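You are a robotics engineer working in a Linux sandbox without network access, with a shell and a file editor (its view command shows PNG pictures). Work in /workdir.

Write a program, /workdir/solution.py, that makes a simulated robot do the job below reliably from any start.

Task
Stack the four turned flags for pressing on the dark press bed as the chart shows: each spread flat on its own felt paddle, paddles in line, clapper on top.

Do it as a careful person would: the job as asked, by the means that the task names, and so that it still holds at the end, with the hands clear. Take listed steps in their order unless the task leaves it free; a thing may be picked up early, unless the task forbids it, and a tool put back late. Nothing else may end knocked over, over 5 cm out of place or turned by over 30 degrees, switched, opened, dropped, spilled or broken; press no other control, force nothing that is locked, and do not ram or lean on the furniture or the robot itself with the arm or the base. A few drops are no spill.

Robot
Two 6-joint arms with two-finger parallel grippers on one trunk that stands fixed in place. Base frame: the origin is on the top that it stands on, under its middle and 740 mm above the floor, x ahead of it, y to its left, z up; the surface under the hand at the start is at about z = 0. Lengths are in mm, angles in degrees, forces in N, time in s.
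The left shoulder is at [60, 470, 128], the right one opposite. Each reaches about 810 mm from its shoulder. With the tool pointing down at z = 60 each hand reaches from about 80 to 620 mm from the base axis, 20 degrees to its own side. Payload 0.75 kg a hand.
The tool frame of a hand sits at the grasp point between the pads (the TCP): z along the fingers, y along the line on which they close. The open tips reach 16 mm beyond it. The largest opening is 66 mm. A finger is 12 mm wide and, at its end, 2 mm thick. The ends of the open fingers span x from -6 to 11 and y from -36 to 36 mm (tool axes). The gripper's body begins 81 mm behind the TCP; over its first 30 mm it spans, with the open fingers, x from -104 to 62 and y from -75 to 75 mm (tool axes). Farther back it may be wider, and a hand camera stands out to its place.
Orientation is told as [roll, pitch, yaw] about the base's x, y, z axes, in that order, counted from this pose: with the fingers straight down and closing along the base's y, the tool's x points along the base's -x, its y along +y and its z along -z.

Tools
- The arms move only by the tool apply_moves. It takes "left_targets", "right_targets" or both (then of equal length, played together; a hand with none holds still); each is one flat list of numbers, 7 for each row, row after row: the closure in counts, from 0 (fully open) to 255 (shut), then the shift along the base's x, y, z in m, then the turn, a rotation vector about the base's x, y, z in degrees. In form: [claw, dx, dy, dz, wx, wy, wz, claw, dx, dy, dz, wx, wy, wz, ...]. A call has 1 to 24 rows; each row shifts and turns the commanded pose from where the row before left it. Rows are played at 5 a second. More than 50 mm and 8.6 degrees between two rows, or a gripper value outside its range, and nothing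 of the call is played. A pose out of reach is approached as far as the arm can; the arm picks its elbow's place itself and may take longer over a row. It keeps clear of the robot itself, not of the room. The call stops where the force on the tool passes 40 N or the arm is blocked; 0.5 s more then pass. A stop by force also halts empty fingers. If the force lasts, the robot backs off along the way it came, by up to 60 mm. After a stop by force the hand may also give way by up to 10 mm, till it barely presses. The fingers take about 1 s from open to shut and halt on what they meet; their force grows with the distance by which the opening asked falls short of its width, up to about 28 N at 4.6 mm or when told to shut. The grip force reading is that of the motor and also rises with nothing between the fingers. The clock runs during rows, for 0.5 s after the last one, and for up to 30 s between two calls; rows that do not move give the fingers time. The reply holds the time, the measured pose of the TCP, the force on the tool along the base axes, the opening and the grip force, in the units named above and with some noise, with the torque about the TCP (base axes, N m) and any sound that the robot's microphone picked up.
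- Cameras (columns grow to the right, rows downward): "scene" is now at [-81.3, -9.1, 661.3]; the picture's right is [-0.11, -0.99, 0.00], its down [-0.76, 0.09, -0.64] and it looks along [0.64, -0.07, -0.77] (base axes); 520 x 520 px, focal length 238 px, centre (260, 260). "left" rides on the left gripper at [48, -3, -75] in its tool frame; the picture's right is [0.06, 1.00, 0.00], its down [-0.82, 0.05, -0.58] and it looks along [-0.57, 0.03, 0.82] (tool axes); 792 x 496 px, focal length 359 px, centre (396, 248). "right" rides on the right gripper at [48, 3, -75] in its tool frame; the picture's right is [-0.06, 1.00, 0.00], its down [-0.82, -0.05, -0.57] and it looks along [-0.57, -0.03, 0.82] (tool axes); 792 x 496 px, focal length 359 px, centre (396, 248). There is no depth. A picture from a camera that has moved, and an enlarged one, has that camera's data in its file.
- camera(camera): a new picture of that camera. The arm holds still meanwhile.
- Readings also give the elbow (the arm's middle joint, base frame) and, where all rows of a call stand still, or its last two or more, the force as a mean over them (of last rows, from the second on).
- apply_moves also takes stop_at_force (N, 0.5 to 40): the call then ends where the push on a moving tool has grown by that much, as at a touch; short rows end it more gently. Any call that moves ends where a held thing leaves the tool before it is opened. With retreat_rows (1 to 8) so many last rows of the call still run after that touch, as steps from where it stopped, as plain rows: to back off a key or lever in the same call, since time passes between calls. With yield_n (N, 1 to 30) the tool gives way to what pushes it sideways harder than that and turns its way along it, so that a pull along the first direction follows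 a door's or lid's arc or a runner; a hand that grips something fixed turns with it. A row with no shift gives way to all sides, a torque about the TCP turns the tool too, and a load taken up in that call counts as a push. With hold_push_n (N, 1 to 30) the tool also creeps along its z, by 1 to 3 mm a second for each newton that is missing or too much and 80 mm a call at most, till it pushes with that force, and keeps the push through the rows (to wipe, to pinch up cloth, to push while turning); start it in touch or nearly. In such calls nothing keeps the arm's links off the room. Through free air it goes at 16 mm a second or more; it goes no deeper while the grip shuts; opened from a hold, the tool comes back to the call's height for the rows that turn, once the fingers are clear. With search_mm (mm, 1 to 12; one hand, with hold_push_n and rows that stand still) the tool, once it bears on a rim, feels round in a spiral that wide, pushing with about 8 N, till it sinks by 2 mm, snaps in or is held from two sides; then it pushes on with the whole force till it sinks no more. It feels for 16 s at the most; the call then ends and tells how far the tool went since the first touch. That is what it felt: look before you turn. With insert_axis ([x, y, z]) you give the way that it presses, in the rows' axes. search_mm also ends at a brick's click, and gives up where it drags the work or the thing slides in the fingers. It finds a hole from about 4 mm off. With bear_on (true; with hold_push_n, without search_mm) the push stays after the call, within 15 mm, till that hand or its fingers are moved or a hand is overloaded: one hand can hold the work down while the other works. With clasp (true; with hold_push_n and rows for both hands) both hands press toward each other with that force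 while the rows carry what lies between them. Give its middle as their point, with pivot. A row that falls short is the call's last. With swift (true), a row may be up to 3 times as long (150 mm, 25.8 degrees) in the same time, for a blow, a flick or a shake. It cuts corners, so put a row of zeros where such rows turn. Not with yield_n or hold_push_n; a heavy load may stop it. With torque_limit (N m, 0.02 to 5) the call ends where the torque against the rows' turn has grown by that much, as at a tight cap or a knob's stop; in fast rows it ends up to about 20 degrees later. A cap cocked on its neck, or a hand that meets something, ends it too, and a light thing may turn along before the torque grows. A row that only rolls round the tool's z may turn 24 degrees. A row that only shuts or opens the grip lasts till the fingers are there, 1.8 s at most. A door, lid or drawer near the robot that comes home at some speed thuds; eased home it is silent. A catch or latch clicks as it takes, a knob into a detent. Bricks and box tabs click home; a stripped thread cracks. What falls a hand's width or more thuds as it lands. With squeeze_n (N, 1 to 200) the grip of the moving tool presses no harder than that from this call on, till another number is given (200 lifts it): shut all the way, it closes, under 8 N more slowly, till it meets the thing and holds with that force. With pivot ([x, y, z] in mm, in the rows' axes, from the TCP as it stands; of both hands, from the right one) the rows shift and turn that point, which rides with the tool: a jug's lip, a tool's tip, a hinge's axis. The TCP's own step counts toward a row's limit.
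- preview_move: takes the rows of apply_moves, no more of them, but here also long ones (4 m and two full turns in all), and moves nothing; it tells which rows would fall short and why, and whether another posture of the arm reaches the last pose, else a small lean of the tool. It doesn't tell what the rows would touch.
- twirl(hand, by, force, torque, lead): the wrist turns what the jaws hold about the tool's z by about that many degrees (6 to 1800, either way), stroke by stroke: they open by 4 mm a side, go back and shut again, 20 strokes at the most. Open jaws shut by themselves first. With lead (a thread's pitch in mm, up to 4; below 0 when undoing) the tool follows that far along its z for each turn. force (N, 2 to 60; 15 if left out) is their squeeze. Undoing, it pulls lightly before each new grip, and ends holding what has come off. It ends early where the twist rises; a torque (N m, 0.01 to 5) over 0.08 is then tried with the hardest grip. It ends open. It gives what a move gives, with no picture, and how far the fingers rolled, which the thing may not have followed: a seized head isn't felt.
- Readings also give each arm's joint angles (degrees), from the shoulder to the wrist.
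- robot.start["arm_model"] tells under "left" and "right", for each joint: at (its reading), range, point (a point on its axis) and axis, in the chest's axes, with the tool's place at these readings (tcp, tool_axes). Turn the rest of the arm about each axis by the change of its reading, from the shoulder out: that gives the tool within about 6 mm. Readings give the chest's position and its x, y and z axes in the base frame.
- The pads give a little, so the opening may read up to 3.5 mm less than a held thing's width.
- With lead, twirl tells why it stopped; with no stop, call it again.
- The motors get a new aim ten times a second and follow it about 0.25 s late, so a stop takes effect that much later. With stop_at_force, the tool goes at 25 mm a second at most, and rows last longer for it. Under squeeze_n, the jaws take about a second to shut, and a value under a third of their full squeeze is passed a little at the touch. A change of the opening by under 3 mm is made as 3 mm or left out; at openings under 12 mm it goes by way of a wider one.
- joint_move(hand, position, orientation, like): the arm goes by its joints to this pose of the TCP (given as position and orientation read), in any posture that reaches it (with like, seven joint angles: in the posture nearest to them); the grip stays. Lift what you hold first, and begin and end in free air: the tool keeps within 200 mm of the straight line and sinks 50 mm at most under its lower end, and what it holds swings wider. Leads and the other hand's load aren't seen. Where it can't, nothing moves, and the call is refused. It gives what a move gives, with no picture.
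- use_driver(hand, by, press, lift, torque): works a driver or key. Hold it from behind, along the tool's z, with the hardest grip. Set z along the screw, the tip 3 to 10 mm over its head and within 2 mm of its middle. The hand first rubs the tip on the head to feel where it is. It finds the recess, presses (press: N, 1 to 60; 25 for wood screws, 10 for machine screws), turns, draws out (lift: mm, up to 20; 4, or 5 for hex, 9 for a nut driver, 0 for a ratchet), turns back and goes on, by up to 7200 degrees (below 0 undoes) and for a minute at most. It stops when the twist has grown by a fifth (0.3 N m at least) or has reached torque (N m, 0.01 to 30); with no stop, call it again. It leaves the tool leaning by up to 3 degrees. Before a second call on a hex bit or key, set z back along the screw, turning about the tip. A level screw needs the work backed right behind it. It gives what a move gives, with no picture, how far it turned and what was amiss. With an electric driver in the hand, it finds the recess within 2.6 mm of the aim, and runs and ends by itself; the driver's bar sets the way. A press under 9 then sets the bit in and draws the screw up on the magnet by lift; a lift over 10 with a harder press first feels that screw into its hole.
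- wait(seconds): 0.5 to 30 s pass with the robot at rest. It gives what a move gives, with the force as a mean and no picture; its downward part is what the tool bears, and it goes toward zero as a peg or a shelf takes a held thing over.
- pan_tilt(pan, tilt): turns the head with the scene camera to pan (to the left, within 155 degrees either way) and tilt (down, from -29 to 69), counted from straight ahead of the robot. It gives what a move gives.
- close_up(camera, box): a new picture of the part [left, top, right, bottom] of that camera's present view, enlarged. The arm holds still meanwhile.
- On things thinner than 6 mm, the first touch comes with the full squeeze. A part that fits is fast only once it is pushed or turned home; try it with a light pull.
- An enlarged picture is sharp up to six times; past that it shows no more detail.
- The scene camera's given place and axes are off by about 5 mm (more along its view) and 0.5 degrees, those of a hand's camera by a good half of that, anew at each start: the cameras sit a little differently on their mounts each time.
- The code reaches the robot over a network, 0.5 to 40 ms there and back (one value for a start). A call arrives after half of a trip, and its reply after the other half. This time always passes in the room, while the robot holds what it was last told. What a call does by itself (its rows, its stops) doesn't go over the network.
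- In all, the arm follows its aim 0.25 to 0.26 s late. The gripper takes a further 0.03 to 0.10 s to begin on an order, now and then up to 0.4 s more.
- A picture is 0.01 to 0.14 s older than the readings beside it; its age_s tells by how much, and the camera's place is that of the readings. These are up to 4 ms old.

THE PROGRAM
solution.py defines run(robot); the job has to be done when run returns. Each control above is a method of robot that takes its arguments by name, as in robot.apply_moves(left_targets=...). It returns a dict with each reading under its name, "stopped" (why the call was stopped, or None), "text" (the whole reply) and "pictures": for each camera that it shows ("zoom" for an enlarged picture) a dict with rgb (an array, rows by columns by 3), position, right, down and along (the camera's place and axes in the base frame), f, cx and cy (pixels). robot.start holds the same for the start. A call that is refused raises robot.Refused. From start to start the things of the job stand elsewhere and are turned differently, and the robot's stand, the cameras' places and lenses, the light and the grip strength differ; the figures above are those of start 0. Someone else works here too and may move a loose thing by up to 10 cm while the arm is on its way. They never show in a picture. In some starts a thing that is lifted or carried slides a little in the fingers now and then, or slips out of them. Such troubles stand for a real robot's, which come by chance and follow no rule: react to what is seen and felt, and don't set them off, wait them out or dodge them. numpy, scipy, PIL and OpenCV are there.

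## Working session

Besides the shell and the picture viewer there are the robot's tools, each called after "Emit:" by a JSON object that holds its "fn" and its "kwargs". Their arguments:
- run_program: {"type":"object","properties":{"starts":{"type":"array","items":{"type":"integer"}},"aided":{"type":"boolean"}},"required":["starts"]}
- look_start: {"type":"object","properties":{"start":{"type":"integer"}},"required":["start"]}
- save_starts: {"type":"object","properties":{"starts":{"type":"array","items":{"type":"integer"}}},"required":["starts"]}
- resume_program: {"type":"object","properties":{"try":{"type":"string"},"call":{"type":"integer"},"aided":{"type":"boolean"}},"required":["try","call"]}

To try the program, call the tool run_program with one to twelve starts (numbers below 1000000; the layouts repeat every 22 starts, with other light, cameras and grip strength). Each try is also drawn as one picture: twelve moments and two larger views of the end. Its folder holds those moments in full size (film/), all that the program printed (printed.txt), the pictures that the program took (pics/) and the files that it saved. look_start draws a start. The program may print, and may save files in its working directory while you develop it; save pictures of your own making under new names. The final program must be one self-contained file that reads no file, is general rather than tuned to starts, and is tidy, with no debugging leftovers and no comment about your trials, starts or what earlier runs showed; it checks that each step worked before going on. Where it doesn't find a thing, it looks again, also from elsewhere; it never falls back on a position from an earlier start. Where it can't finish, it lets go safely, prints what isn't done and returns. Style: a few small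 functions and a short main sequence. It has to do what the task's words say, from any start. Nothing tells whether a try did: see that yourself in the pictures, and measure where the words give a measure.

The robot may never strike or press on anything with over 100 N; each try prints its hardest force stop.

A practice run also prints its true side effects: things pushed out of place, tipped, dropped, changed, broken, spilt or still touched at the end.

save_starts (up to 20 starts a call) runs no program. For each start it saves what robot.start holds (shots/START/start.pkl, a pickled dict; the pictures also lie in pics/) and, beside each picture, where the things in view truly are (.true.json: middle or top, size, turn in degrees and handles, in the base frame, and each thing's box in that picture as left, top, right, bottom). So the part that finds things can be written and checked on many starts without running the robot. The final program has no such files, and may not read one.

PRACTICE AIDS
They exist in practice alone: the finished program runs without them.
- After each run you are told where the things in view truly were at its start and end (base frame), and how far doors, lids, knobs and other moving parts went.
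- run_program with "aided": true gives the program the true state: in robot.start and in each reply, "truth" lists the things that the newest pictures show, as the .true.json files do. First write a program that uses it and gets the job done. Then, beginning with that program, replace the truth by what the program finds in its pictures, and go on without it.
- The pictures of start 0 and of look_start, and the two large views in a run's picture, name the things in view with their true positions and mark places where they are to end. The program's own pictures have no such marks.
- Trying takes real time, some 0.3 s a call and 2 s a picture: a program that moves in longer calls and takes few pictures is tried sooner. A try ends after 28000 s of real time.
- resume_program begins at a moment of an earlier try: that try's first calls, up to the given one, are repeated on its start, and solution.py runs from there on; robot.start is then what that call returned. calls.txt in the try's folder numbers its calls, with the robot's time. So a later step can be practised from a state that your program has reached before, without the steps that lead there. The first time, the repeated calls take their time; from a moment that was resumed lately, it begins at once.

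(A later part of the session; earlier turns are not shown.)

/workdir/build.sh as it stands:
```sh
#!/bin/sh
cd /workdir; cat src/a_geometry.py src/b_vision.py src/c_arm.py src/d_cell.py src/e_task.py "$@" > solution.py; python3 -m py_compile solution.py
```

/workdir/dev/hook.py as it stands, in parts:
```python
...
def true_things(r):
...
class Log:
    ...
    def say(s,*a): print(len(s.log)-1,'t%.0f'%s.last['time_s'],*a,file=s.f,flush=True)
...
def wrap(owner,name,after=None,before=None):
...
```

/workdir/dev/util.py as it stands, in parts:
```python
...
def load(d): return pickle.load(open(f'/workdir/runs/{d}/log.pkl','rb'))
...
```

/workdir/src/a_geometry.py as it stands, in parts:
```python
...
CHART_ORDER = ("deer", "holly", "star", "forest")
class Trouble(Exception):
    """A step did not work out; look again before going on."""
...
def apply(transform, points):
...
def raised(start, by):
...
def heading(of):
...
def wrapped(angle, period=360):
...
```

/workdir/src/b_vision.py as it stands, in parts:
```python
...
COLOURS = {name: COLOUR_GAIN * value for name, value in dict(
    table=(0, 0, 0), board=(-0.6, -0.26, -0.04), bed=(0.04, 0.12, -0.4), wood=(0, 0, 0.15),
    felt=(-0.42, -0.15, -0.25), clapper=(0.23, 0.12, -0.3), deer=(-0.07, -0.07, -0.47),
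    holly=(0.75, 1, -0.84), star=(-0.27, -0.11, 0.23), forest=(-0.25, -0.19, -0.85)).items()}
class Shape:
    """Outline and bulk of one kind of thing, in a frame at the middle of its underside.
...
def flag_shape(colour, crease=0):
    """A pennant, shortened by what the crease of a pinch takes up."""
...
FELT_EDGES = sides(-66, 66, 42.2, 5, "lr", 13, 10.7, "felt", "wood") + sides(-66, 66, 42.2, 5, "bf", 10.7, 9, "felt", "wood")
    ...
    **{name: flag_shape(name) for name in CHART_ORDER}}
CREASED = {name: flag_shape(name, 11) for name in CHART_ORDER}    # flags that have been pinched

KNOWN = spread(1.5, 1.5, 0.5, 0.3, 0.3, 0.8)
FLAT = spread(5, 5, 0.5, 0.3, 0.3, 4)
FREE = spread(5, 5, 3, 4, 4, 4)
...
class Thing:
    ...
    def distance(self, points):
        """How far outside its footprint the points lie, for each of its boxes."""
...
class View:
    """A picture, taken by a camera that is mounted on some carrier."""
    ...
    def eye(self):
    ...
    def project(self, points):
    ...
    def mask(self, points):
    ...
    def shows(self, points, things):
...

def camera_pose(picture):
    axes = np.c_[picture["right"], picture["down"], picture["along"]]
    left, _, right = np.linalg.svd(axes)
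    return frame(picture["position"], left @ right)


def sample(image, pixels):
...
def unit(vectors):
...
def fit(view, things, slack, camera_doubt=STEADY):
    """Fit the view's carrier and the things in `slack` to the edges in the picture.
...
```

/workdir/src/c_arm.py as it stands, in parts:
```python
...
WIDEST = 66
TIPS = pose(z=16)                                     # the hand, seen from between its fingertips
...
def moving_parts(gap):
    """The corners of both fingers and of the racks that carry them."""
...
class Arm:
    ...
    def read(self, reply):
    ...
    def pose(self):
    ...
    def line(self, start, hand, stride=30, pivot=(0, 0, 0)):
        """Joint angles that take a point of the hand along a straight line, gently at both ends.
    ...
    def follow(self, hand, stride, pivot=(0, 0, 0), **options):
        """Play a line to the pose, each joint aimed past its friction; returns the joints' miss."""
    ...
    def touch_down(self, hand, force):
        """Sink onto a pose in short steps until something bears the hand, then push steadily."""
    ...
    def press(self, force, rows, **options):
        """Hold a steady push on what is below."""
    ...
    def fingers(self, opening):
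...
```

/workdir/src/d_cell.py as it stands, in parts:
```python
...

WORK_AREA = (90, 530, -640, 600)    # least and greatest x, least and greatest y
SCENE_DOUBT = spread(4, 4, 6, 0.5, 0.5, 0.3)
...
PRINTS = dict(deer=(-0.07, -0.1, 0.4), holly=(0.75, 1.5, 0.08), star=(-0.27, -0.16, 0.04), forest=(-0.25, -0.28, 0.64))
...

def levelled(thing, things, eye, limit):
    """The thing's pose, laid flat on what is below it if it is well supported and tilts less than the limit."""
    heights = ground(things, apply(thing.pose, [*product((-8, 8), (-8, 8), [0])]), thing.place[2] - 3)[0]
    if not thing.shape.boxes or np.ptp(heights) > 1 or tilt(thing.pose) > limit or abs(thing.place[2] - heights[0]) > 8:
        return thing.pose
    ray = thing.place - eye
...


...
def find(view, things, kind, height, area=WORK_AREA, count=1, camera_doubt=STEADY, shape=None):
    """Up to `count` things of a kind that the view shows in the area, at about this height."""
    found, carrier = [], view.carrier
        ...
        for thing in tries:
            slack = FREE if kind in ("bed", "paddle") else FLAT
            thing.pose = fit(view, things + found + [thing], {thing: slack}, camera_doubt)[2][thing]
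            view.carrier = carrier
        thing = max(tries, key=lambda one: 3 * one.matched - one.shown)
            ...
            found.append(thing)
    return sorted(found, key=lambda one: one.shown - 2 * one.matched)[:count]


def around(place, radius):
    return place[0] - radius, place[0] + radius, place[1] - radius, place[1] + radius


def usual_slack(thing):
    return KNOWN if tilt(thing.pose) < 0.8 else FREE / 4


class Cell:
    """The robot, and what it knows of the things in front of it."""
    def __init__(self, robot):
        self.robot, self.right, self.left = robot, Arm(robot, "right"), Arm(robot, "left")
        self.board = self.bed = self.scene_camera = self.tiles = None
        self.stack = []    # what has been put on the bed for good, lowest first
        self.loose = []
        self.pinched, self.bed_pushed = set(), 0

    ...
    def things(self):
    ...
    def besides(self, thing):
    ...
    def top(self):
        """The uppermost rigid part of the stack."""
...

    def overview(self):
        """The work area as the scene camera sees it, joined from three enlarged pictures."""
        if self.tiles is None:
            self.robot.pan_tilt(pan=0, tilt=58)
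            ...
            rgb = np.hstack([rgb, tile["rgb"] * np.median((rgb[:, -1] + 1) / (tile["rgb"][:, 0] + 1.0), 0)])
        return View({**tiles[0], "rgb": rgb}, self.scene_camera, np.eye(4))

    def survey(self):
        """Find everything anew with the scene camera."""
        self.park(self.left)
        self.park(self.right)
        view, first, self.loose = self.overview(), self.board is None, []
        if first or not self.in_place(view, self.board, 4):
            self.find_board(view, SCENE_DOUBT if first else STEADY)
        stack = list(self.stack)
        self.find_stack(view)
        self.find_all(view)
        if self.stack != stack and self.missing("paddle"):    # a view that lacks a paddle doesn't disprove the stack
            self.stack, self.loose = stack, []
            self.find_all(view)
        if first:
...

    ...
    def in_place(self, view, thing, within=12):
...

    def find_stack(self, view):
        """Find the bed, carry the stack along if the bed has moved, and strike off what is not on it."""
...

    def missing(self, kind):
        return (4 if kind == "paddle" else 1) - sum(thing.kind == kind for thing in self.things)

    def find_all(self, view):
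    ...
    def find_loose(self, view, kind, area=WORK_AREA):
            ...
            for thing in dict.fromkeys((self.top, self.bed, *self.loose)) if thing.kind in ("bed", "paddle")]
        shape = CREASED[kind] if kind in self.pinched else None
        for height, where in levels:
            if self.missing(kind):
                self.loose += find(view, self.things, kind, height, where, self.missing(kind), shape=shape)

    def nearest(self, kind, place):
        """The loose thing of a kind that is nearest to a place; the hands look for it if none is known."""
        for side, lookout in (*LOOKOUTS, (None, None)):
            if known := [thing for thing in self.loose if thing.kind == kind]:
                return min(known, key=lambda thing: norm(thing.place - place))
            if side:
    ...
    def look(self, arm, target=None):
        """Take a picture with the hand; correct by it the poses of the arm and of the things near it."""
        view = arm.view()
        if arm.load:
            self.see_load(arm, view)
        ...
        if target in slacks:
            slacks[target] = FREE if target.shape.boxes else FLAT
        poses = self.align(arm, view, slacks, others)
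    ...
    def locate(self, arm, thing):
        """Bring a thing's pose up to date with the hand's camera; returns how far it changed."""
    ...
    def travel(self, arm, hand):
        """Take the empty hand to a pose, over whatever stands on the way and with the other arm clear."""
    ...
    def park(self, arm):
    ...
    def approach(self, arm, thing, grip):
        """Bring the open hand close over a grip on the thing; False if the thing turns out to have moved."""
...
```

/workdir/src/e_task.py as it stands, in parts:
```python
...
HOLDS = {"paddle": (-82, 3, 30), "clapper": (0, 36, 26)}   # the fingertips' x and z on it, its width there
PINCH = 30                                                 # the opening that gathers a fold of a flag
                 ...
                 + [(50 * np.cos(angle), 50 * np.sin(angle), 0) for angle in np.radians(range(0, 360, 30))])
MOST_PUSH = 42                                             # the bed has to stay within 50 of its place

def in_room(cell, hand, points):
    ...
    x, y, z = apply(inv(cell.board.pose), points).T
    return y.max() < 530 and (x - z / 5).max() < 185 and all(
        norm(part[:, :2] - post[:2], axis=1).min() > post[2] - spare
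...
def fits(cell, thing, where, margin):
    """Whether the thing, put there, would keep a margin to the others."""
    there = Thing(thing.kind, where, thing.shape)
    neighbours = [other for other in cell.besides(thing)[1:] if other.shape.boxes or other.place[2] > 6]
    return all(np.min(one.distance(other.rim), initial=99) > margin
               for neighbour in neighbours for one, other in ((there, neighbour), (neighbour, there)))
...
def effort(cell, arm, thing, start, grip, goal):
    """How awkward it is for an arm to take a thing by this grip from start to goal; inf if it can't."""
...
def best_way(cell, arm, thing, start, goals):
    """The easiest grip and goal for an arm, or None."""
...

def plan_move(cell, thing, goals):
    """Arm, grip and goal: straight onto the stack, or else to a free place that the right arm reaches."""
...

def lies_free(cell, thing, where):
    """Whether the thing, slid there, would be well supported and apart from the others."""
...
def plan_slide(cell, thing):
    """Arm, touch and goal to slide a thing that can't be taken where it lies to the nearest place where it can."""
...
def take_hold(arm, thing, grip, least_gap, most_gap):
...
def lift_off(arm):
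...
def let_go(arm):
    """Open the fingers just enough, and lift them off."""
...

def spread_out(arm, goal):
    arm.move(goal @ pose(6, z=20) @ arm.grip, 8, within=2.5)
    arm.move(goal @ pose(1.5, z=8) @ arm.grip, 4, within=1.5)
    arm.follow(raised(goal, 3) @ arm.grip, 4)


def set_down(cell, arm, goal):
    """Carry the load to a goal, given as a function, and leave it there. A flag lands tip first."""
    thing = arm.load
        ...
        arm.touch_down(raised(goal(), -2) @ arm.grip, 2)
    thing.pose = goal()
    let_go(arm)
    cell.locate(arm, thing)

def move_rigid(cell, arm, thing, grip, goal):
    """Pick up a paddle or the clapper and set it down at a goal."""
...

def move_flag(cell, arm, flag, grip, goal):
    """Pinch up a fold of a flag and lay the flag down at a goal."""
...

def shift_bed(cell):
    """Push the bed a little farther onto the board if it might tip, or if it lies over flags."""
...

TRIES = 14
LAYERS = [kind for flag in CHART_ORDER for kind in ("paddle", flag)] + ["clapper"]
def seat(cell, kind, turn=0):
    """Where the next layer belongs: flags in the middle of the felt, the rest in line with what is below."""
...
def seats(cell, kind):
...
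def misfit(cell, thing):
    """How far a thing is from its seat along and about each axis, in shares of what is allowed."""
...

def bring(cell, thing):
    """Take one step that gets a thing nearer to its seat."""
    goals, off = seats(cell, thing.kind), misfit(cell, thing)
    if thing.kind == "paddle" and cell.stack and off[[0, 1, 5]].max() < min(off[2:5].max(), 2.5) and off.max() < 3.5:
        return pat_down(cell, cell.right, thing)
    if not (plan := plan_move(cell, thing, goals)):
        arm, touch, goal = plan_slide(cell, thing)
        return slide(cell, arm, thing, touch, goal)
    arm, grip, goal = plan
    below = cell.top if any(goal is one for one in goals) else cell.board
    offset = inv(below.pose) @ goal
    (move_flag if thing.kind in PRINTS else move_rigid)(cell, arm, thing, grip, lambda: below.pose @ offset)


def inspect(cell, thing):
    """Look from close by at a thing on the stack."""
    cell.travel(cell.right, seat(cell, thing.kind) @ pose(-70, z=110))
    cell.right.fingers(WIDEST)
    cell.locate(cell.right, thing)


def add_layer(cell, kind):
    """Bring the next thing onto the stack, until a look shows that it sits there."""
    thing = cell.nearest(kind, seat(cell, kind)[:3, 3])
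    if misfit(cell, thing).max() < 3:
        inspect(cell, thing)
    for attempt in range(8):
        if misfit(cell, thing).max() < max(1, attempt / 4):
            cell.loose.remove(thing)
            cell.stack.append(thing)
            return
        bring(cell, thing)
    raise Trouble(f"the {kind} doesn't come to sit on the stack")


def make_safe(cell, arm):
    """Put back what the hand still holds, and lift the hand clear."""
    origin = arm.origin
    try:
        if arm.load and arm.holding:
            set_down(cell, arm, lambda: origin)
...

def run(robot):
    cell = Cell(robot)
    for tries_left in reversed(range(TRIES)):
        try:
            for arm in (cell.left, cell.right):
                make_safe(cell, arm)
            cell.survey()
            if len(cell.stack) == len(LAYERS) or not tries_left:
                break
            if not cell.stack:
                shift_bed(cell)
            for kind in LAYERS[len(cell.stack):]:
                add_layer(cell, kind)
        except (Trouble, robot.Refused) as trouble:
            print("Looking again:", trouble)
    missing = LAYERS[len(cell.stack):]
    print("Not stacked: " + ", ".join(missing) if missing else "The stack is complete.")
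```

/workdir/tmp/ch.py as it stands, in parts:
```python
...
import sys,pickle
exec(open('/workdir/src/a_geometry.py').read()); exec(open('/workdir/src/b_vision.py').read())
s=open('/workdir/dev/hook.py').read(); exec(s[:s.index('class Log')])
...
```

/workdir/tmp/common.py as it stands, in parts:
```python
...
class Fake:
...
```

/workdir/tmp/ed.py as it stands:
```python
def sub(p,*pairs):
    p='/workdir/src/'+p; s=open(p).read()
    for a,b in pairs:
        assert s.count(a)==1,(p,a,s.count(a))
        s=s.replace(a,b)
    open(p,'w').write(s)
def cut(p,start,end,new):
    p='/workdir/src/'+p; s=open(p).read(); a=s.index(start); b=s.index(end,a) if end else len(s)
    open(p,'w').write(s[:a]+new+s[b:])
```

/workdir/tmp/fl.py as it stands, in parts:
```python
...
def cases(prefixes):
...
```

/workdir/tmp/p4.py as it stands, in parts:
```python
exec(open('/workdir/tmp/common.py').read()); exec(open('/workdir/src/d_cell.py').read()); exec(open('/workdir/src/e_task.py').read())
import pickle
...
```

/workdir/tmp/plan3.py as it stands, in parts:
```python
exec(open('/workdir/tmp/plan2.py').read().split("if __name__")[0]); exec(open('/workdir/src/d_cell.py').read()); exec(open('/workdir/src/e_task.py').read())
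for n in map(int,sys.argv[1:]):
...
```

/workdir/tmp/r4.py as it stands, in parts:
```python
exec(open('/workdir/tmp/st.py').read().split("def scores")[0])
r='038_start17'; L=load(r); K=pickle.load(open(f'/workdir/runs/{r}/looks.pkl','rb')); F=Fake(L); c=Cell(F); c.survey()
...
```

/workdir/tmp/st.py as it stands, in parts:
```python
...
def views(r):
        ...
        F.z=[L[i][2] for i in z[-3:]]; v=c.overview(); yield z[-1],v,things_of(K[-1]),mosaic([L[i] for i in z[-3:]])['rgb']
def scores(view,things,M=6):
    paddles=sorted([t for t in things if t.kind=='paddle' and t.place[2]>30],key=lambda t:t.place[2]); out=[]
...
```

```bash
cd /workdir && cat > tmp/topc.py <<'E'
import pickle,glob,sys,numpy as np
for d in sorted(sum([glob.glob(f'/workdir/runs/{p}*') for p in sys.argv[1:]],[])):
    K=pickle.load(open(d+'/looks.pkl','rb')); ev=[(0,0)]
    for l in open(d+'/dev.txt'):
        w=l.split()
        if len(w)>3 and w[2]=='DONE': ev.append((int(w[0]),int(w[4])))
        if len(w)>3 and w[2]=='survey': ev.append((int(w[0]),int(w[4])))
    out=[];n=0
    for k in K:
        s=[b for a,b in ev if a<k['call']][-1]; T=k['things'][1:2+s]; top=[t for t in T if t[0] in('bed','paddle','clapper')][-1]
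        if top[3]>=20:
            n+=1
            if top[2]<0.5*top[3]: out.append('%d%s:%s%d:%d/%d'%(k['call'],k['side'][0],top[0][0],s,top[2],top[3]))
    print(d[15:],n,*out[:12])
E
python3 tmp/topc.py 024_start3 034 035 037 038 | cut -c1-260
```

```text
24_start3 54 113r:p3:79/172
34_start0 25 37r:b0:28/61 48r:b0:41/97 270r:p7:11/25
34_start1 20
34_start18 22
34_start2 19
35_start1 22
35_start13 10 22r:b0:54/110
35_start14 19 279r:p7:17/42 331r:p8:12/28
35_start16 23 101r:p3:9/24
35_start19 24
35_start5 2 30r:b0:33/103
37_start10 20
37_start11 19 10r:b0:3/27
37_start13 22
37_start15 0
37_start17 22 35r:p1:23/79 351r:p8:4/20 367r:p8:4/20 370r:p8:4/20 372r:p8:4/20
37_start5 21
37_start6 0
37_start8 25 230l:p6:12/37 248r:p6:11/73
38_start10 22 71r:p2:7/23
38_start12 20
38_start15 21 104r:p3:85/177
38_start17 21 42r:p1:24/77
38_start6 31 51r:p1:48/120
38_start9 32 35r:p1:38/91 95r:p3:67/160 372r:p7:19/63 424r:p8:81/180
```

```bash
cd /workdir && cp -r src src_bak_040 && python3 - <<'E'
exec(open('tmp/ed.py').read())
sub('b_vision.py',
('''CREASED = {name: flag_shape(name, 11) for name in CHART_ORDER}    # flags that have been pinched
''','''CREASED = {name: flag_shape(name, 11) for name in CHART_ORDER}    # flags that have been pinched
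ROOMY_PADDLE = Shape(FELT_EDGES, [(-81, 81, 63, 16, "felt"), (-117, -67, 28, 14, "wood")], [])
'''),
('''def camera_pose(picture):''','''def grid(where, half_length, half_width, pitch):
    """Points that cover a rectangle in the plane of a pose."""
    x, y = np.meshgrid(np.arange(-half_length, half_length + 1, pitch), np.arange(-half_width, half_width + 1, pitch))
    return apply(where, np.dstack([x, y, 0 * x]))


def patches(marked):
    """The marked cells of a grid without specks, numbered by the patch that they belong to."""
    return cv2.connectedComponents(cv2.morphologyEx(np.uint8(marked), cv2.MORPH_OPEN, np.ones((3, 3))))[1]


def camera_pose(picture):'''))
sub('d_cell.py',
('WORK_AREA = (90, 530,','WORK_AREA = (90, 550,'),
('''def levelled(thing''','''def laid_length(view, flag, paddle):
    """How far from base to tip the flag covers the felt of the paddle."""
    points = grid(raised(paddle.pose, 11.5), 63, 40, 1)
    colours, shown = sample(view.colours, view.project(points)), view.shows(points, [])
    x, y, _ = np.moveaxis(apply(inv(flag.pose), points), -1, 0)
    felt = np.median(colours[shown & (abs(y) > 0.38 * x + 32)], 0)
    labels = patches(shown & (norm(colours - felt, axis=2) > 0.15))
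    return np.ptp(x[labels == np.bincount(labels[labels > 0], minlength=1).argmax()])


def levelled(thing'''),
('''def around(place''','''def weakness(thing):
    return thing.shown - 2 * thing.matched


def around(place'''),
("sorted(found, key=lambda one: one.shown - 2 * one.matched)[:count]","sorted(found, key=weakness)[:count]"),
("self.board = self.bed = self.scene_camera = self.tiles = None","self.board = self.bed = self.scene_camera = self.tiles = self.last_view = None"),
("self.pinched, self.bed_pushed = set(), 0","self.pinched, self.bed_pushed, self.taken_off = set(), 0, 0"),
('''    def overview(self):
        """The work area as the scene camera sees it, joined from three enlarged pictures."""
''','''    def riders(self, thing):
        """The flags that lie on a paddle."""
        return [flag for flag in self.things if flag.kind in PRINTS and thing.kind == "paddle"
                and (abs(apply(inv(thing.pose), flag.place) - (0, 0, 12)) < (67, 50, 7)).all()]

    def juts_out(self):
        """Whether the last picture shows felt or light wood beside the stack, where the bed should be bare."""
        view, points = self.last_view, grid(raised(self.bed.pose, 24), 86, 86, 2)
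        shown = view.shows(points, [Thing(thing.kind, thing.pose, ROOMY_PADDLE) if thing.kind == "paddle" else thing
                                    for thing in self.besides(self.bed)])
        if len(self.stack) < 3 or shown.sum() < 50:
            return False
        colours = sample(view.colours, view.project(points))
        colours = colours - np.median(colours[shown], 0) + COLOURS["bed"]
        unlike = [norm(colours - COLOURS[name], axis=2) for name in ("bed", "felt", "wood")]
        return np.count_nonzero(patches(shown & (np.argmin(unlike, 0) > 0))) > 90

    def overview(self):
        """The work area as the scene camera sees it past the parked arms, joined from three enlarged pictures."""
        self.park(self.left)
        self.park(self.right)
'''),
('''        return View({**tiles[0], "rgb": rgb}, self.scene_camera, np.eye(4))
''','''        self.last_view = View({**tiles[0], "rgb": rgb}, self.scene_camera, np.eye(4))
        return self.last_view
'''),
('''        self.park(self.left)
        self.park(self.right)
        view, first, self.loose = self.overview(), self.board is None, []
''','''        view, first, self.loose = self.overview(), self.board is None, []
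'''),
('''        shape = CREASED[kind] if kind in self.pinched else None
        for height, where in levels:
            if self.missing(kind):
                self.loose += find(view, self.things, kind, height, where, self.missing(kind), shape=shape)
''','''        shape, count, found = CREASED[kind] if kind in self.pinched else None, self.missing(kind), []
        for height, where in levels:
            if sum(thing.matched > 0.75 * thing.shown for thing in found) < count:
                found += find(view, self.things + found, kind, height, where, count, shape=shape)
        self.loose += sorted(found, key=weakness)[:count]
'''),
('''    def nearest(self, kind, place):
        """The loose thing of a kind that is nearest to a place; the hands look for it if none is known."""
''','''    def seek(self, kind):
        """The loose things of a kind; the hands look for them if none is known."""
'''),
("return min(known, key=lambda thing: norm(thing.place - place))","return known"),
("        view = arm.view()\n","        view = self.last_view = arm.view()\n"),
("slacks[target] = FREE if target.shape.boxes else FLAT","slacks[target] = own_slack(target)"),
('''            slack = FREE if kind in ("bed", "paddle") else FLAT
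            thing.pose = fit(view, things + found + [thing], {thing: slack}, camera_doubt)[2][thing]
''','''            thing.pose = fit(view, things + found + [thing], {thing: own_slack(thing)}, camera_doubt)[2][thing]
'''),
('''def usual_slack(thing):''','''def own_slack(thing):
    """The doubt about a thing that is looked for; only the bed and the paddles show their tilt well."""
    return FREE if thing.kind in ("bed", "paddle") else FLAT


def usual_slack(thing):'''),
)
E
cat > tmp/st4.py <<'E'
exec(open('/workdir/tmp/st.py').read().split("def scores")[0])
import inspect
src=open('/workdir/src/d_cell.py').read(); a=src.index('    def juts_out'); b=src.index('    def overview')
import textwrap; exec(textwrap.dedent(src[a:b]).replace('return np.count_nonzero(patches(shown & (np.argmin(unlike, 0) > 0))) > 90','return np.count_nonzero(patches(shown & (np.argmin(unlike, 0) > 0)))'))
for d in sorted(sum([glob.glob(f'/workdir/runs/{p}*') for p in sys.argv[1:]],[])):
    r=d.split('/')[-1]; out=[]
    try:
        for call,v,T,rgb in views(r):
            c=Cell.__new__(Cell); c.board,c.bed,c.stack,c.loose,c.last_view=T[0],T[1],T[2:],[],v
            out.append('%d:%d'%(call,juts_out(c)))
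    except Exception as e: out.append(repr(e)[:40])
    print(r,*out,flush=True)
E
(python3 tmp/st4.py 024_start3 034 035 > tmp/o1.txt &  python3 tmp/st4.py 037 038 > tmp/o2.txt; wait); cat tmp/o1.txt tmp/o2.txt
```

```text
024_start3 81:0 174:0 358:0
034_start0 110:0 195:0 267:0 357:0 362:22
034_start1 138:0 214:0 314:0
034_start18 130:0 209:0 290:0 373:0 379:0
034_start2 82:0 174:0 305:0 353:0 359:0
035_start1 161:0 237:0 330:0 402:0 407:0
035_start13 54:0
035_start14 105:0 182:0 266:0 348:0 353:0
035_start16 96:0 171:0 250:0 299:0 305:0
035_start19 135:0 230:124 330:78 407:57 412:438
035_start5 45:34
037_start10 123:0 203:0 303:0 381:0 386:0
037_start11 84:0 161:0 243:0 320:0 325:0
037_start13 94:0 178:0 253:0 336:0 341:0
037_start15 IndexError('list index out of range')
037_start17 106:0 187:0 265:0 397:0 402:0
037_start5 101:0 175:0 251:0 333:0 338:0
037_start6 IndexError('list index out of range')
037_start8 88:0 168:0 274:0 330:0 336:0
038_start10 86:0 182:0 259:0 342:0 347:0
038_start12 85:0 188:0 296:0 381:0 386:0
038_start15 101:0 180:0 255:0 311:0 316:0
038_start17 115:0 200:0 292:0 430:0
038_start6 106:0 179:0 430:373
038_start9 92:0 280:0 358:0 424:0 429:0
```

```bash
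cd /workdir && sed -i 's/ROOMY_PADDLE = .*/ROOMY_PADDLE = Shape(FELT_EDGES, [(-77, 77, 59, 13, "felt"), (-113, -67, 24, 13, "wood")], [])/' src/b_vision.py && (python3 tmp/st4.py 024_start3 034 035 > tmp/o1.txt &  python3 tmp/st4.py 037 038 > tmp/o2.txt; wait); cat tmp/o1.txt tmp/o2.txt | sed 's/ [0-9]*:0\b//g' | grep :
```

```text
034_start0 362:30
035_start19 230:234 330:155 407:170 412:571
035_start5 45:34
038_start6 430:569
```

```bash
cd /workdir && cat > tmp/hang.py <<'E'
exec(open('/workdir/tmp/fl.py').read().split("if __name__")[0])
out=[]
for r,c,kind,rep,k,a,b in cases(sys.argv[1:]):
    L=load(r); K=pickle.load(open(f'/workdir/runs/{r}/looks.pkl','rb')); prev=[q for q in K if q['call']<c][-1]
    O=[o for o in true_things(L[prev['call']][2]) if o.kind==kind]
    if not O or prev['gap']>12: continue
    o=O[0]; C=np.array(o.raw['own_corners'][:3]); top=o.raw['top_z']; u=unit((C[:2].mean(0)-C[2])*(1,1,0))
    tipsz=apply(prev['carrier'],(0,0,-16))[2]
    out.append((a['len'],'%s laid %.0fx%.0f | gap %.1f hang len %.0f w %.0f z base %.0f %.0f tip %.0f top %.0f o%.2f'%(kind[:2],a['len'],a['w'],prev['gap'],(C[:2].mean(0)-C[2])@u,norm((C[0]-C[1])[:2]),C[0,2]-tipsz,C[1,2]-tipsz,C[2,2]-tipsz,top-tipsz,o.raw['lies_open'])))
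for o in sorted(out): print(o[1])
E
python3 tmp/hang.py 037
```

```text
st laid 53x74 | gap 2.5 hang len 8 w 66 z base -8 -8 tip -67 top 8 o0.49
de laid 78x72 | gap 3.0 hang len 30 w 71 z base -8 -9 tip -67 top 8 o0.45
fo laid 83x73 | gap 2.2 hang len 64 w 66 z base 11 3 tip -44 top 13 o0.76
de laid 84x74 | gap 2.6 hang len 63 w 73 z base 1 -8 tip -36 top 10 o0.71
de laid 85x58 | gap 2.6 hang len 47 w 58 z base -7 8 tip -52 top 12 o0.53
st laid 86x71 | gap 3.1 hang len 40 w 69 z base -6 -7 tip -63 top 10 o0.51
fo laid 86x72 | gap 2.2 hang len 47 w 65 z base 9 -2 tip -54 top 13 o0.58
st laid 86x74 | gap 2.6 hang len 69 w 71 z base -0 -3 tip -29 top 10 o0.72
st laid 88x72 | gap 2.3 hang len 68 w 62 z base -5 12 tip -34 top 17 o0.67
de laid 88x69 | gap 2.5 hang len 45 w 59 z base -2 9 tip -58 top 16 o0.58
ho laid 88x71 | gap 2.9 hang len 42 w 64 z base -9 -10 tip -67 top 7 o0.54
de laid 90x74 | gap 2.4 hang len 63 w 67 z base -4 -15 tip -49 top 10 o0.75
ho laid 92x67 | gap 2.0 hang len 67 w 47 z base 3 20 tip -45 top 20 o0.85
fo laid 92x75 | gap 7.5 hang len 73 w 71 z base -6 -3 tip -34 top 11 o0.79
st laid 92x74 | gap 6.3 hang len 72 w 70 z base -5 -4 tip -35 top 10 o0.75
fo laid 92x75 | gap 7.0 hang len 40 w 67 z base -5 -6 tip -62 top 8 o0.56
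ho laid 93x75 | gap 7.5 hang len 72 w 71 z base -5 -5 tip -35 top 11 o0.78
st laid 93x74 | gap 6.5 hang len 69 w 69 z base -8 -7 tip -42 top 8 o0.78
fo laid 93x73 | gap 2.9 hang len 40 w 71 z base -5 -7 tip -68 top 8 o0.56
fo laid 93x74 | gap 6.1 hang len 42 w 67 z base -6 -5 tip -63 top 7 o0.58
ho laid 93x74 | gap 6.5 hang len 73 w 70 z base -7 -5 tip -35 top 10 o0.79
de laid 93x75 | gap 7.2 hang len 72 w 71 z base -6 -6 tip -36 top 10 o0.75
ho laid 94x74 | gap 6.7 hang len 39 w 68 z base -3 -3 tip -61 top 10 o0.56
ho laid 97x60 | gap 1.7 hang len 52 w 37 z base 13 16 tip -65 top 16 o0.71
```

```bash
cd /workdir && python3 - <<'E'
exec(open('tmp/ed.py').read())
sub('e_task.py',
('''    return y.max() < 530 and (x - z / 5).max() < 185 and all(''','''    return y.max() < 530 and (x - z / 5 < np.where(abs(y) < 260, 185, 290)).all() and all('''),
('''    neighbours = [other for other in cell.besides(thing)[1:] if other.shape.boxes or other.place[2] > 6]
''','''    neighbours = [other for other in cell.besides(thing) if other not in cell.riders(thing)
                  and other.place[2] + max((box[3] for box in other.shape.boxes), default=2) > where[2, 3] + 4]
'''),
('''MOST_PUSH = 42 ''','''SPOTS = [*product(range(200, 400, 20), range(-100, 101, 20), [12]),    # where to put a thing aside: board, table
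         *product(range(200, 400, 20), range(-500, -399, 20), [0])]
MOST_PUSH = 42 '''),
)
cut('e_task.py','def plan_move','def lies_free','''def plan_aside(cell, thing, goals):
    """Arm, grip and goal to move a thing to a free place from which the right arm gets it to its seat, or None."""
    arms = [arm for arm in (cell.left, cell.right) if best_way(cell, arm, thing, thing.pose, [thing.pose])]
    spots = [(*spot, yaw) for spot in SPOTS for yaw in (0, 90, -90, 180)] if arms and thing.kind in HOLDS else []
    for x, y, z, yaw in sorted(spots, key=lambda spot: np.hypot(spot[0] - 60, 470 + abs(spot[1])) + abs(spot[3]) / 3):
        spot = pose(x, y, z, yaw) @ pose(-HOLDS[thing.kind][0])
        if (cell.board.distance(spot[:3, 3])[0] < -50 or z == 0) and fits(cell, thing, spot, 15):
            for arm in arms:
                way = best_way(cell, arm, thing, thing.pose, [spot])
                if way and best_way(cell, cell.right, thing, spot, goals):
                    return arm, *way
    return None


''')
cut('e_task.py','def spread_out','def set_down','''def spread_out(arm, goal):
    """Lower a flag whose tip trails on the felt, to just above its goal."""
    arm.move(goal @ pose(6, z=20) @ arm.grip, 8, within=2.5)
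    arm.move(goal @ pose(1.5, z=8) @ arm.grip, 4, within=1.5)
    arm.follow(raised(goal, 3) @ arm.grip, 4)


''')
sub('e_task.py',
('''    thing.pose = goal()
    let_go(arm)
''','''    cell.put(thing, goal(), arm.origin)
    let_go(arm)
'''))
cut('e_task.py','def move_flag','def shift_bed','''def set_fingertips(cell, arm, thing, touch, opening, force):
    """Set the fingertips down on a thing; False if it turns out to have moved."""
    if not cell.approach(arm, thing, touch):
        return False
    arm.fingers(opening)
    arm.touch_down(thing.pose @ touch, force)
    return True


def move_flag(cell, arm, flag, grip, goal):
    """Pinch up a fold of a flag and lay the flag down at a goal."""
    if set_fingertips(cell, arm, flag, grip, PINCH, 5):
        cell.pinched.add(flag.kind)
        arm.opening, flag.shape = 0, CREASED[flag.kind]
        arm.press(5, 5, squeeze_n=8)
        take_hold(arm, flag, grip, 0.8, 10)
        set_down(cell, arm, goal)


def smooth(cell, flag):
    """Set the fingertips lightly on both sides of a flag's crease, and draw it apart."""
    arm, way = cell.right, best_way(cell, cell.right, flag, flag.pose, [flag.pose])
    if way and set_fingertips(cell, arm, flag, way[0], 20, 2):
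        arm.fingers(38)
        lift_off(arm)
        cell.locate(arm, flag)


def slide(cell, arm, thing, touch, goal):
    """Slide a thing to a goal under the fingertips."""
    opening, force = (0, 3) if thing.kind in PRINTS else (44, 5)
    if set_fingertips(cell, arm, thing, touch, opening, force):
        arm.follow(goal @ inv(thing.pose) @ arm.pose, 6, hold_push_n=force)
        cell.put(thing, goal, thing.pose)
        lift_off(arm)
        cell.locate(arm, thing)


def pat_down(cell, arm, paddle):
    """Press on a paddle that the crease of the flag below still holds up."""
    touch = min((pose(15, 0, 10.7, turn) @ TIPS for turn in range(0, 360, 90)),
                key=lambda one: effort(cell, arm, paddle, paddle.pose, one, paddle.pose))
    if set_fingertips(cell, arm, paddle, touch, PINCH, 6):
        arm.press(6, 10)
        lift_off(arm)
        cell.locate(arm, paddle)


''')
cut('e_task.py','def bring(','def make_safe','''def bring(cell, thing):
    """Take one step that gets a thing nearer to its seat."""
    goals, off, below = seats(cell, thing.kind), misfit(cell, thing), cell.top
    if thing.kind == "paddle" and cell.stack and off[[0, 1, 5]].max() < min(off[2:5].max(), 2.5) and off.max() < 3.5:
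        pat_down(cell, cell.right, thing)
    elif way := best_way(cell, cell.right, thing, thing.pose, goals):
        move, offset = move_flag if thing.kind in PRINTS else move_rigid, inv(below.pose) @ way[1]
        move(cell, cell.right, thing, way[0], lambda: below.pose @ offset)
    elif plan := plan_aside(cell, thing, goals):
        move_rigid(cell, plan[0], thing, plan[1], lambda: plan[2])
        check_stack(cell)
    else:
        arm, touch, goal = plan_slide(cell, thing)
        slide(cell, arm, thing, touch, goal)


def check_stack(cell):
    view = cell.overview()
    if not cell.in_place(view, cell.top) or cell.taken_off < 4 and cell.juts_out():
        raise Trouble("the stack is not as it was left")


def inspect(cell, thing):
    """Look from close by at a thing on the stack."""
    cell.travel(cell.right, seat(cell, thing.kind) @ pose(-70, z=110))
    cell.right.fingers(WIDEST)
    cell.locate(cell.right, thing)


def settle(cell, thing):
    """Bring a thing to its seat, until a look shows that it sits there."""
    for attempt in range(8):
        if misfit(cell, thing).max() < max(1, attempt / 4):
            return
        bring(cell, thing)
    raise Trouble(f"the {thing.kind} doesn't come to sit on the stack")


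def flatten(cell, flag):
    """Smooth a flag that lies rucked on its paddle; lay it anew if that doesn't help."""
    for remedy, least in ((smooth, 85), (smooth, 84), (bring, 80), (smooth, 84), (None, 80)):
        if laid_length(cell.last_view, flag, cell.top) < least:
            if not remedy:
                return print(f"The {flag.kind} flag doesn't come to lie quite flat.")
            remedy(cell, flag)
            settle(cell, flag)


def choose(cell, kind):
    """The thing for the next layer: a paddle that bears the next flag, or else the nearest bare one."""
    upcoming, place = LAYERS[len(cell.stack):][:2], seat(cell, kind)[:3, 3]
    return min(cell.seek(kind), key=lambda thing: norm(thing.place - place) + sum(
        -2000 if flag.kind in upcoming else 2000 for flag in cell.riders(thing)))


def add_layer(cell, kind):
    thing = choose(cell, kind)
    if misfit(cell, thing).max() < 3:
        inspect(cell, thing)
    settle(cell, thing)
    if kind in PRINTS:
        flatten(cell, thing)
    cell.loose.remove(thing)
    cell.stack.append(thing)
    if cell.taken_off < 4 and cell.juts_out():
        raise Trouble("something juts out of the stack")


def take_off_top(cell):
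    """Put the clapper or the uppermost paddle aside, to get at what has shifted below it."""
    thing = cell.top
    if not (plan := plan_aside(cell, thing, [thing.pose])):
        raise Trouble(f"there is no room to put the {thing.kind} aside")
    cell.taken_off += 1
    move_rigid(cell, plan[0], thing, plan[1], lambda: plan[2])


''')
cut('e_task.py','def run(robot)',None,'''def run(robot):
    cell = Cell(robot)
    for tries_left in reversed(range(TRIES)):
        try:
            for arm in (cell.left, cell.right):
                make_safe(cell, arm)
            cell.survey()
            untidy = cell.juts_out()
            if untidy and cell.taken_off < 4 and tries_left > 1:
                take_off_top(cell)
                continue
            if len(cell.stack) == len(LAYERS) or not tries_left:
                break
            if not cell.stack:
                shift_bed(cell)
            for kind in LAYERS[len(cell.stack):]:
                add_layer(cell, kind)
        except (Trouble, robot.Refused) as trouble:
            print("Looking again:", trouble)
    missing = LAYERS[len(cell.stack):]
    print("Not stacked: " + ", ".join(missing) if missing else "The stack is complete.")
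''')
E
grep -n "nearest\|plan_move" src/*.py dev/hook.py tmp/plan3.py
```

```text
src/e_task.py:112:    """Arm, touch and goal to slide a thing that can't be taken where it lies to the nearest place where it can."""
src/e_task.py:351:    """The thing for the next layer: a paddle that bears the next flag, or else the nearest bare one."""
tmp/plan3.py:9:            goals=seats(cell,kind); plan=plan_move(cell,t,goals)
```

```bash
cd /workdir && python3 - <<'E'
exec(open('tmp/ed.py').read())
sub('d_cell.py',
('''    def juts_out(self):''','''    def put(self, thing, origin, goal):
        """Note that a thing has been moved, with any flag on it."""
        thing.pose = origin
        for one in (*self.riders(thing), thing):
            one.pose = goal @ inv(origin) @ one.pose
            if one in self.stack:
                self.stack.remove(one)
                self.loose.append(one)

    def juts_out(self):'''),
('''        stack = list(self.stack)
        self.find_stack(view)
        self.find_all(view)
        if self.stack != stack and self.missing("paddle"):    # a view that lacks a paddle doesn't disprove the stack
            self.stack, self.loose = stack, []
''','''        self.find_bed(view)
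        stack, upset = list(self.stack), self.juts_out()
        while self.stack and not (self.in_place(view, self.stack[-1]) and self.in_place(view, self.top)):
            gone = self.stack.pop()
            self.loose += find(view, self.things, gone.kind, gone.place[2], around(gone.place, 160), shape=gone.shape)
        self.find_all(view)
        if self.stack != stack and self.missing("paddle") and not upset:    # a poor view doesn't disprove the stack
            self.stack, self.loose = stack, []
'''))
cut('d_cell.py','    def find_stack','    def missing','''    def find_bed(self, view):
        """Find the bed, and carry the stack along if the bed has moved."""
        if self.stack and self.in_place(view, self.bed):
            return
        beds = find(view, [self.board] + self.stack, "bed", 12)
        if not beds:
            raise Trouble("the press bed is not to be seen")
        now, self.bed = beds[0].pose, self.bed or beds[0]
        now = now @ pose(yaw=90 * round(wrapped(heading(self.bed.pose) - heading(now)) / 90))
        for thing in self.stack:
            thing.pose = now @ inv(self.bed.pose) @ thing.pose
        self.bed.pose = now

''')
sub('d_cell.py',('''        view, points = self.last_view, grid(raised(self.bed.pose, 24), 86, 86, 2)
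''','''        if len(self.stack) < 3:
            return False
        view, points = self.last_view, grid(raised(self.bed.pose, 24), 86, 86, 2)
'''),("if len(self.stack) < 3 or shown.sum() < 50:","if not shown.any():"))
sub('e_task.py',
("cell.put(thing, goal(), arm.origin)","cell.put(thing, arm.origin, goal())"),
("cell.put(thing, goal, thing.pose)","cell.put(thing, thing.pose, goal)"),
("TRIES = 14","TRIES = 16"))
cut('e_task.py','def bring(','def inspect','''def untidy(cell):
    """Whether a layer has shifted under the top one, and it is still worth restacking."""
    return cell.put_aside < 5 and cell.juts_out()


def clear_away(cell, thing):
    """Put a paddle or the clapper aside, to get at what is below it."""
    if not (plan := plan_aside(cell, thing, [thing.pose])):
        raise Trouble(f"there is no room to put the {thing.kind} aside")
    cell.put_aside += 1
    move_rigid(cell, plan[0], thing, plan[1], lambda: plan[2])


def bring(cell, thing):
    """Take one step that gets a thing nearer to its seat."""
    goals, off, below = seats(cell, thing.kind), misfit(cell, thing), cell.top
    if below.distance(thing.place)[0] < -20 and thing.place[2] < goals[0][2, 3] - 7:
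        raise Trouble("the stack is lower than it was")
    if thing.kind == "paddle" and cell.stack and off[[0, 1, 5]].max() < min(off[2:5].max(), 2.5) and off.max() < 3.5:
        pat_down(cell, cell.right, thing)
    elif way := best_way(cell, cell.right, thing, thing.pose, goals):
        move, offset = move_flag if thing.kind in PRINTS else move_rigid, inv(below.pose) @ way[1]
        move(cell, cell.right, thing, way[0], lambda: below.pose @ offset)
    elif plan := plan_aside(cell, thing, goals):
        move_rigid(cell, plan[0], thing, plan[1], lambda: plan[2])
        if not cell.in_place(cell.overview(), below) or untidy(cell):
            raise Trouble("the stack is not as it was left")
    else:
        arm, touch, goal = plan_slide(cell, thing)
        slide(cell, arm, thing, touch, goal)


''')
cut('e_task.py','def add_layer','def make_safe','''def add_layer(cell, kind):
    thing = choose(cell, kind)
    if misfit(cell, thing).max() < 3:
        inspect(cell, thing)
    settle(cell, thing)
    if kind in PRINTS:
        flatten(cell, thing)
    cell.loose.remove(thing)
    cell.stack.append(thing)
    if untidy(cell):
        raise Trouble("something juts out of the stack")


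def obstruction(cell):
    """The uppermost thing that has to come off the bed before stacking can go on, or None."""
    heap = [thing for thing in cell.loose if thing.kind in HOLDS and thing.place[2] > cell.top.place[2] + 6
            and cell.top.distance(thing.place)[0] < 30]
    if heap and heap != [choose(cell, LAYERS[min(len(cell.stack), 8)])]:
        return max(heap, key=lambda thing: thing.place[2])
    return cell.top if untidy(cell) and not heap else None


''')
cut('e_task.py','def run(robot)',None,'''def run(robot):
    cell = Cell(robot)
    for tries_left in reversed(range(TRIES)):
        try:
            for arm in (cell.left, cell.right):
                make_safe(cell, arm)
            cell.survey()
            if not tries_left or len(cell.stack) == len(LAYERS) and not untidy(cell):
                break
            if thing := obstruction(cell):
                clear_away(cell, thing)
                continue
            if not cell.stack:
                shift_bed(cell)
            for kind in LAYERS[len(cell.stack):]:
                add_layer(cell, kind)
        except (Trouble, robot.Refused) as trouble:
            print("Looking again:", trouble)
    if missing := LAYERS[len(cell.stack):]:
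        print("Not stacked:", ", ".join(missing))
    else:
        print("A paddle is out of line." if cell.juts_out() else "The stack is complete.")
''')
sub('d_cell.py',("self.taken_off","self.put_aside"))
E
cat > tmp/fl5.py <<'E'
exec(open('/workdir/tmp/common.py').read())
import pickle
out=[]
for d in pickle.load(open('/workdir/tmp/laid.pkl','rb')):
    if d['r'][:3]=='039': continue
    v=View(d['P'],d['carrier'],d['mount'])
    for f in moving_parts(d['gap']): v.mask(apply(d['carrier'],f))
    out.append((d['a']['len'],laid_length(v,Thing(d['kind'],d['flag']),Thing('paddle',d['pad'])),d['kind'][0]))
print(*['%s%.0f:%.0f'%(k,a,b) for a,b,k in sorted(out)])
E
python3 tmp/fl5.py
```

```text
s52:75 s53:76 d78:74 f82:82 f83:81 f84:86 s84:81 d84:81 d85:88 h85:85 d85:83 d85:84 f85:85 d85:81 d86:84 f86:83 s86:84 f86:86 f86:84 s86:83 f86:85 s87:86 f87:87 d87:85 s88:86 s88:85 s88:84 s88:87 h88:90 d88:89 h88:85 h89:88 d89:88 h89:94 h90:91 s90:91 h90:90 d90:94 f90:90 h92:99 f92:90 h92:90 s92:90 s92:90 f92:92 h93:91 s93:96 d93:89 d93:90 s93:89 f93:94 f93:90 d93:90 h93:92 d93:89 s93:91 d93:90 s94:91 f94:90 h94:94 h94:93 h95:94 h95:93 d95:93 f95:91 f95:96 d96:94 s96:93 d96:94 f97:96 s97:96 d97:94 s97:94 h97:97 h97:95 h98:97 h98:97 h98:95
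```

```bash
cd /workdir && python3 - <<'E'
exec(open('tmp/ed.py').read())
cut('e_task.py','def obstruction','def make_safe','''def obstruction(cell):
    """The uppermost thing that has to come off the bed before stacking can go on, or None."""
    heap = [thing for thing in cell.loose if thing.kind in HOLDS and thing.place[2] > cell.top.place[2] + 6
            and cell.top.distance(thing.place)[0] < 30]
    if not heap:
        return cell.top if untidy(cell) else None
    kind = LAYERS[len(cell.stack)]
    return None if kind in HOLDS and heap == [choose(cell, kind)] else max(heap, key=lambda thing: thing.place[2])


''')
s=open('dev/hook.py').read()
s=s.replace("TRIES=6","""wrap(G,'smooth',None,lambda c,t:LOG.say('smooth',t.kind))
wrap(G,'clear_away',None,lambda c,t:LOG.say('clear_away',t.kind))
wrap(G,'laid_length',lambda p,r,v,f,pad:LOG.say('  length',f.kind,'%.0f'%r))
TRIES=9""")
open('dev/hook.py','w').write(s)
E
cat > dev/e17.py <<'E'
VARS=[(25,3),(25,10),(30,10),(25,6)]
def spread_out(arm,goal):
    h=LOG.v[1]; arm.move(goal@pose(6,z=20)@arm.grip,8,within=2.5)
    if h<8: arm.move(goal@pose(1.5,z=h+5)@arm.grip,4,within=1.5)
    arm.follow(raised(goal,h)@arm.grip,4)
_mf=move_flag
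def move_flag(cell,arm,flag,grip,goal):
    global PINCH
    LOG.v=VARS[(CHART_ORDER.index(flag.kind)+int(LOG.start['right_position'][0]*10))%4]; LOG.say('VAR','%d_%d'%LOG.v,flag.kind); PINCH=LOG.v[0]
    try: _mf(cell,arm,flag,grip,goal)
    finally: PINCH=30
E
cat > tmp/sum.sh <<'E'
#!/bin/bash
# brief account of runs
for d in /workdir/runs/$1*; do echo "== $(basename $d)"; grep -E "xx|!!|Error|slide |pat_|shift|smooth|clear_" $d/dev.txt | grep -v "xx add_layer\|xx move_flag\|xx move_rigid" | uniq -f2 | cut -c1-${2:-120} | head -${3:-30}; grep -E "VAR|length" $d/dev.txt | uniq | awk '{printf "%s ", ($3=="VAR")?"|"$5" "$4:$5}'; echo; grep DONE $d/dev.txt | tail -1; grep END $d/dev.txt; done
E
./build.sh dev/hook.py dev/e17.py; python3 - <<'E'
import os; os.chdir('/workdir')
exec(open('/workdir/tmp/common.py').read())
for r in ('038_start6','038_start17','037_start5'):
    L=load(r); c=Cell(Fake(L)); t=time.time(); c.survey(); print(r,'%.1fs'%(time.time()-t),[(t.kind[:3],t.place.round().astype(int).tolist()) for t in c.things[1:]],obstruction(c))
E
```

```text
038_start6 19.4s [('bed', [324, -280, 12]), ('pad', [300, -51, 12]), ('pad', [301, 79, 12]), ('pad', [276, 212, 12]), ('pad', [294, 404, 12]), ('cla', [447, 12, 12]), ('dee', [389, -504, 0]), ('hol', [263, -394, 0]), ('for', [255, -517, 0])] None
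038_start17 10.7s [('bed', [332, -221, 12]), ('pad', [286, 272, 12]), ('pad', [278, 142, 12]), ('pad', [269, 12, 12]), ('pad', [268, 440, 12]), ('cla', [420, 68, 12]), ('dee', [385, -501, 0]), ('hol', [258, -392, 0]), ('sta', [387, -390, 0]), ('for', [252, -516, 0])] None
037_start5 13.7s [('bed', [311, -315, 12]), ('pad', [305, 323, 12]), ('pad', [304, 193, 12]), ('pad', [304, 63, 12]), ('pad', [301, -97, 12]), ('cla', [451, 55, 12]), ('dee', [388, -508, 0]), ('for', [254, -523, 0])] None
```

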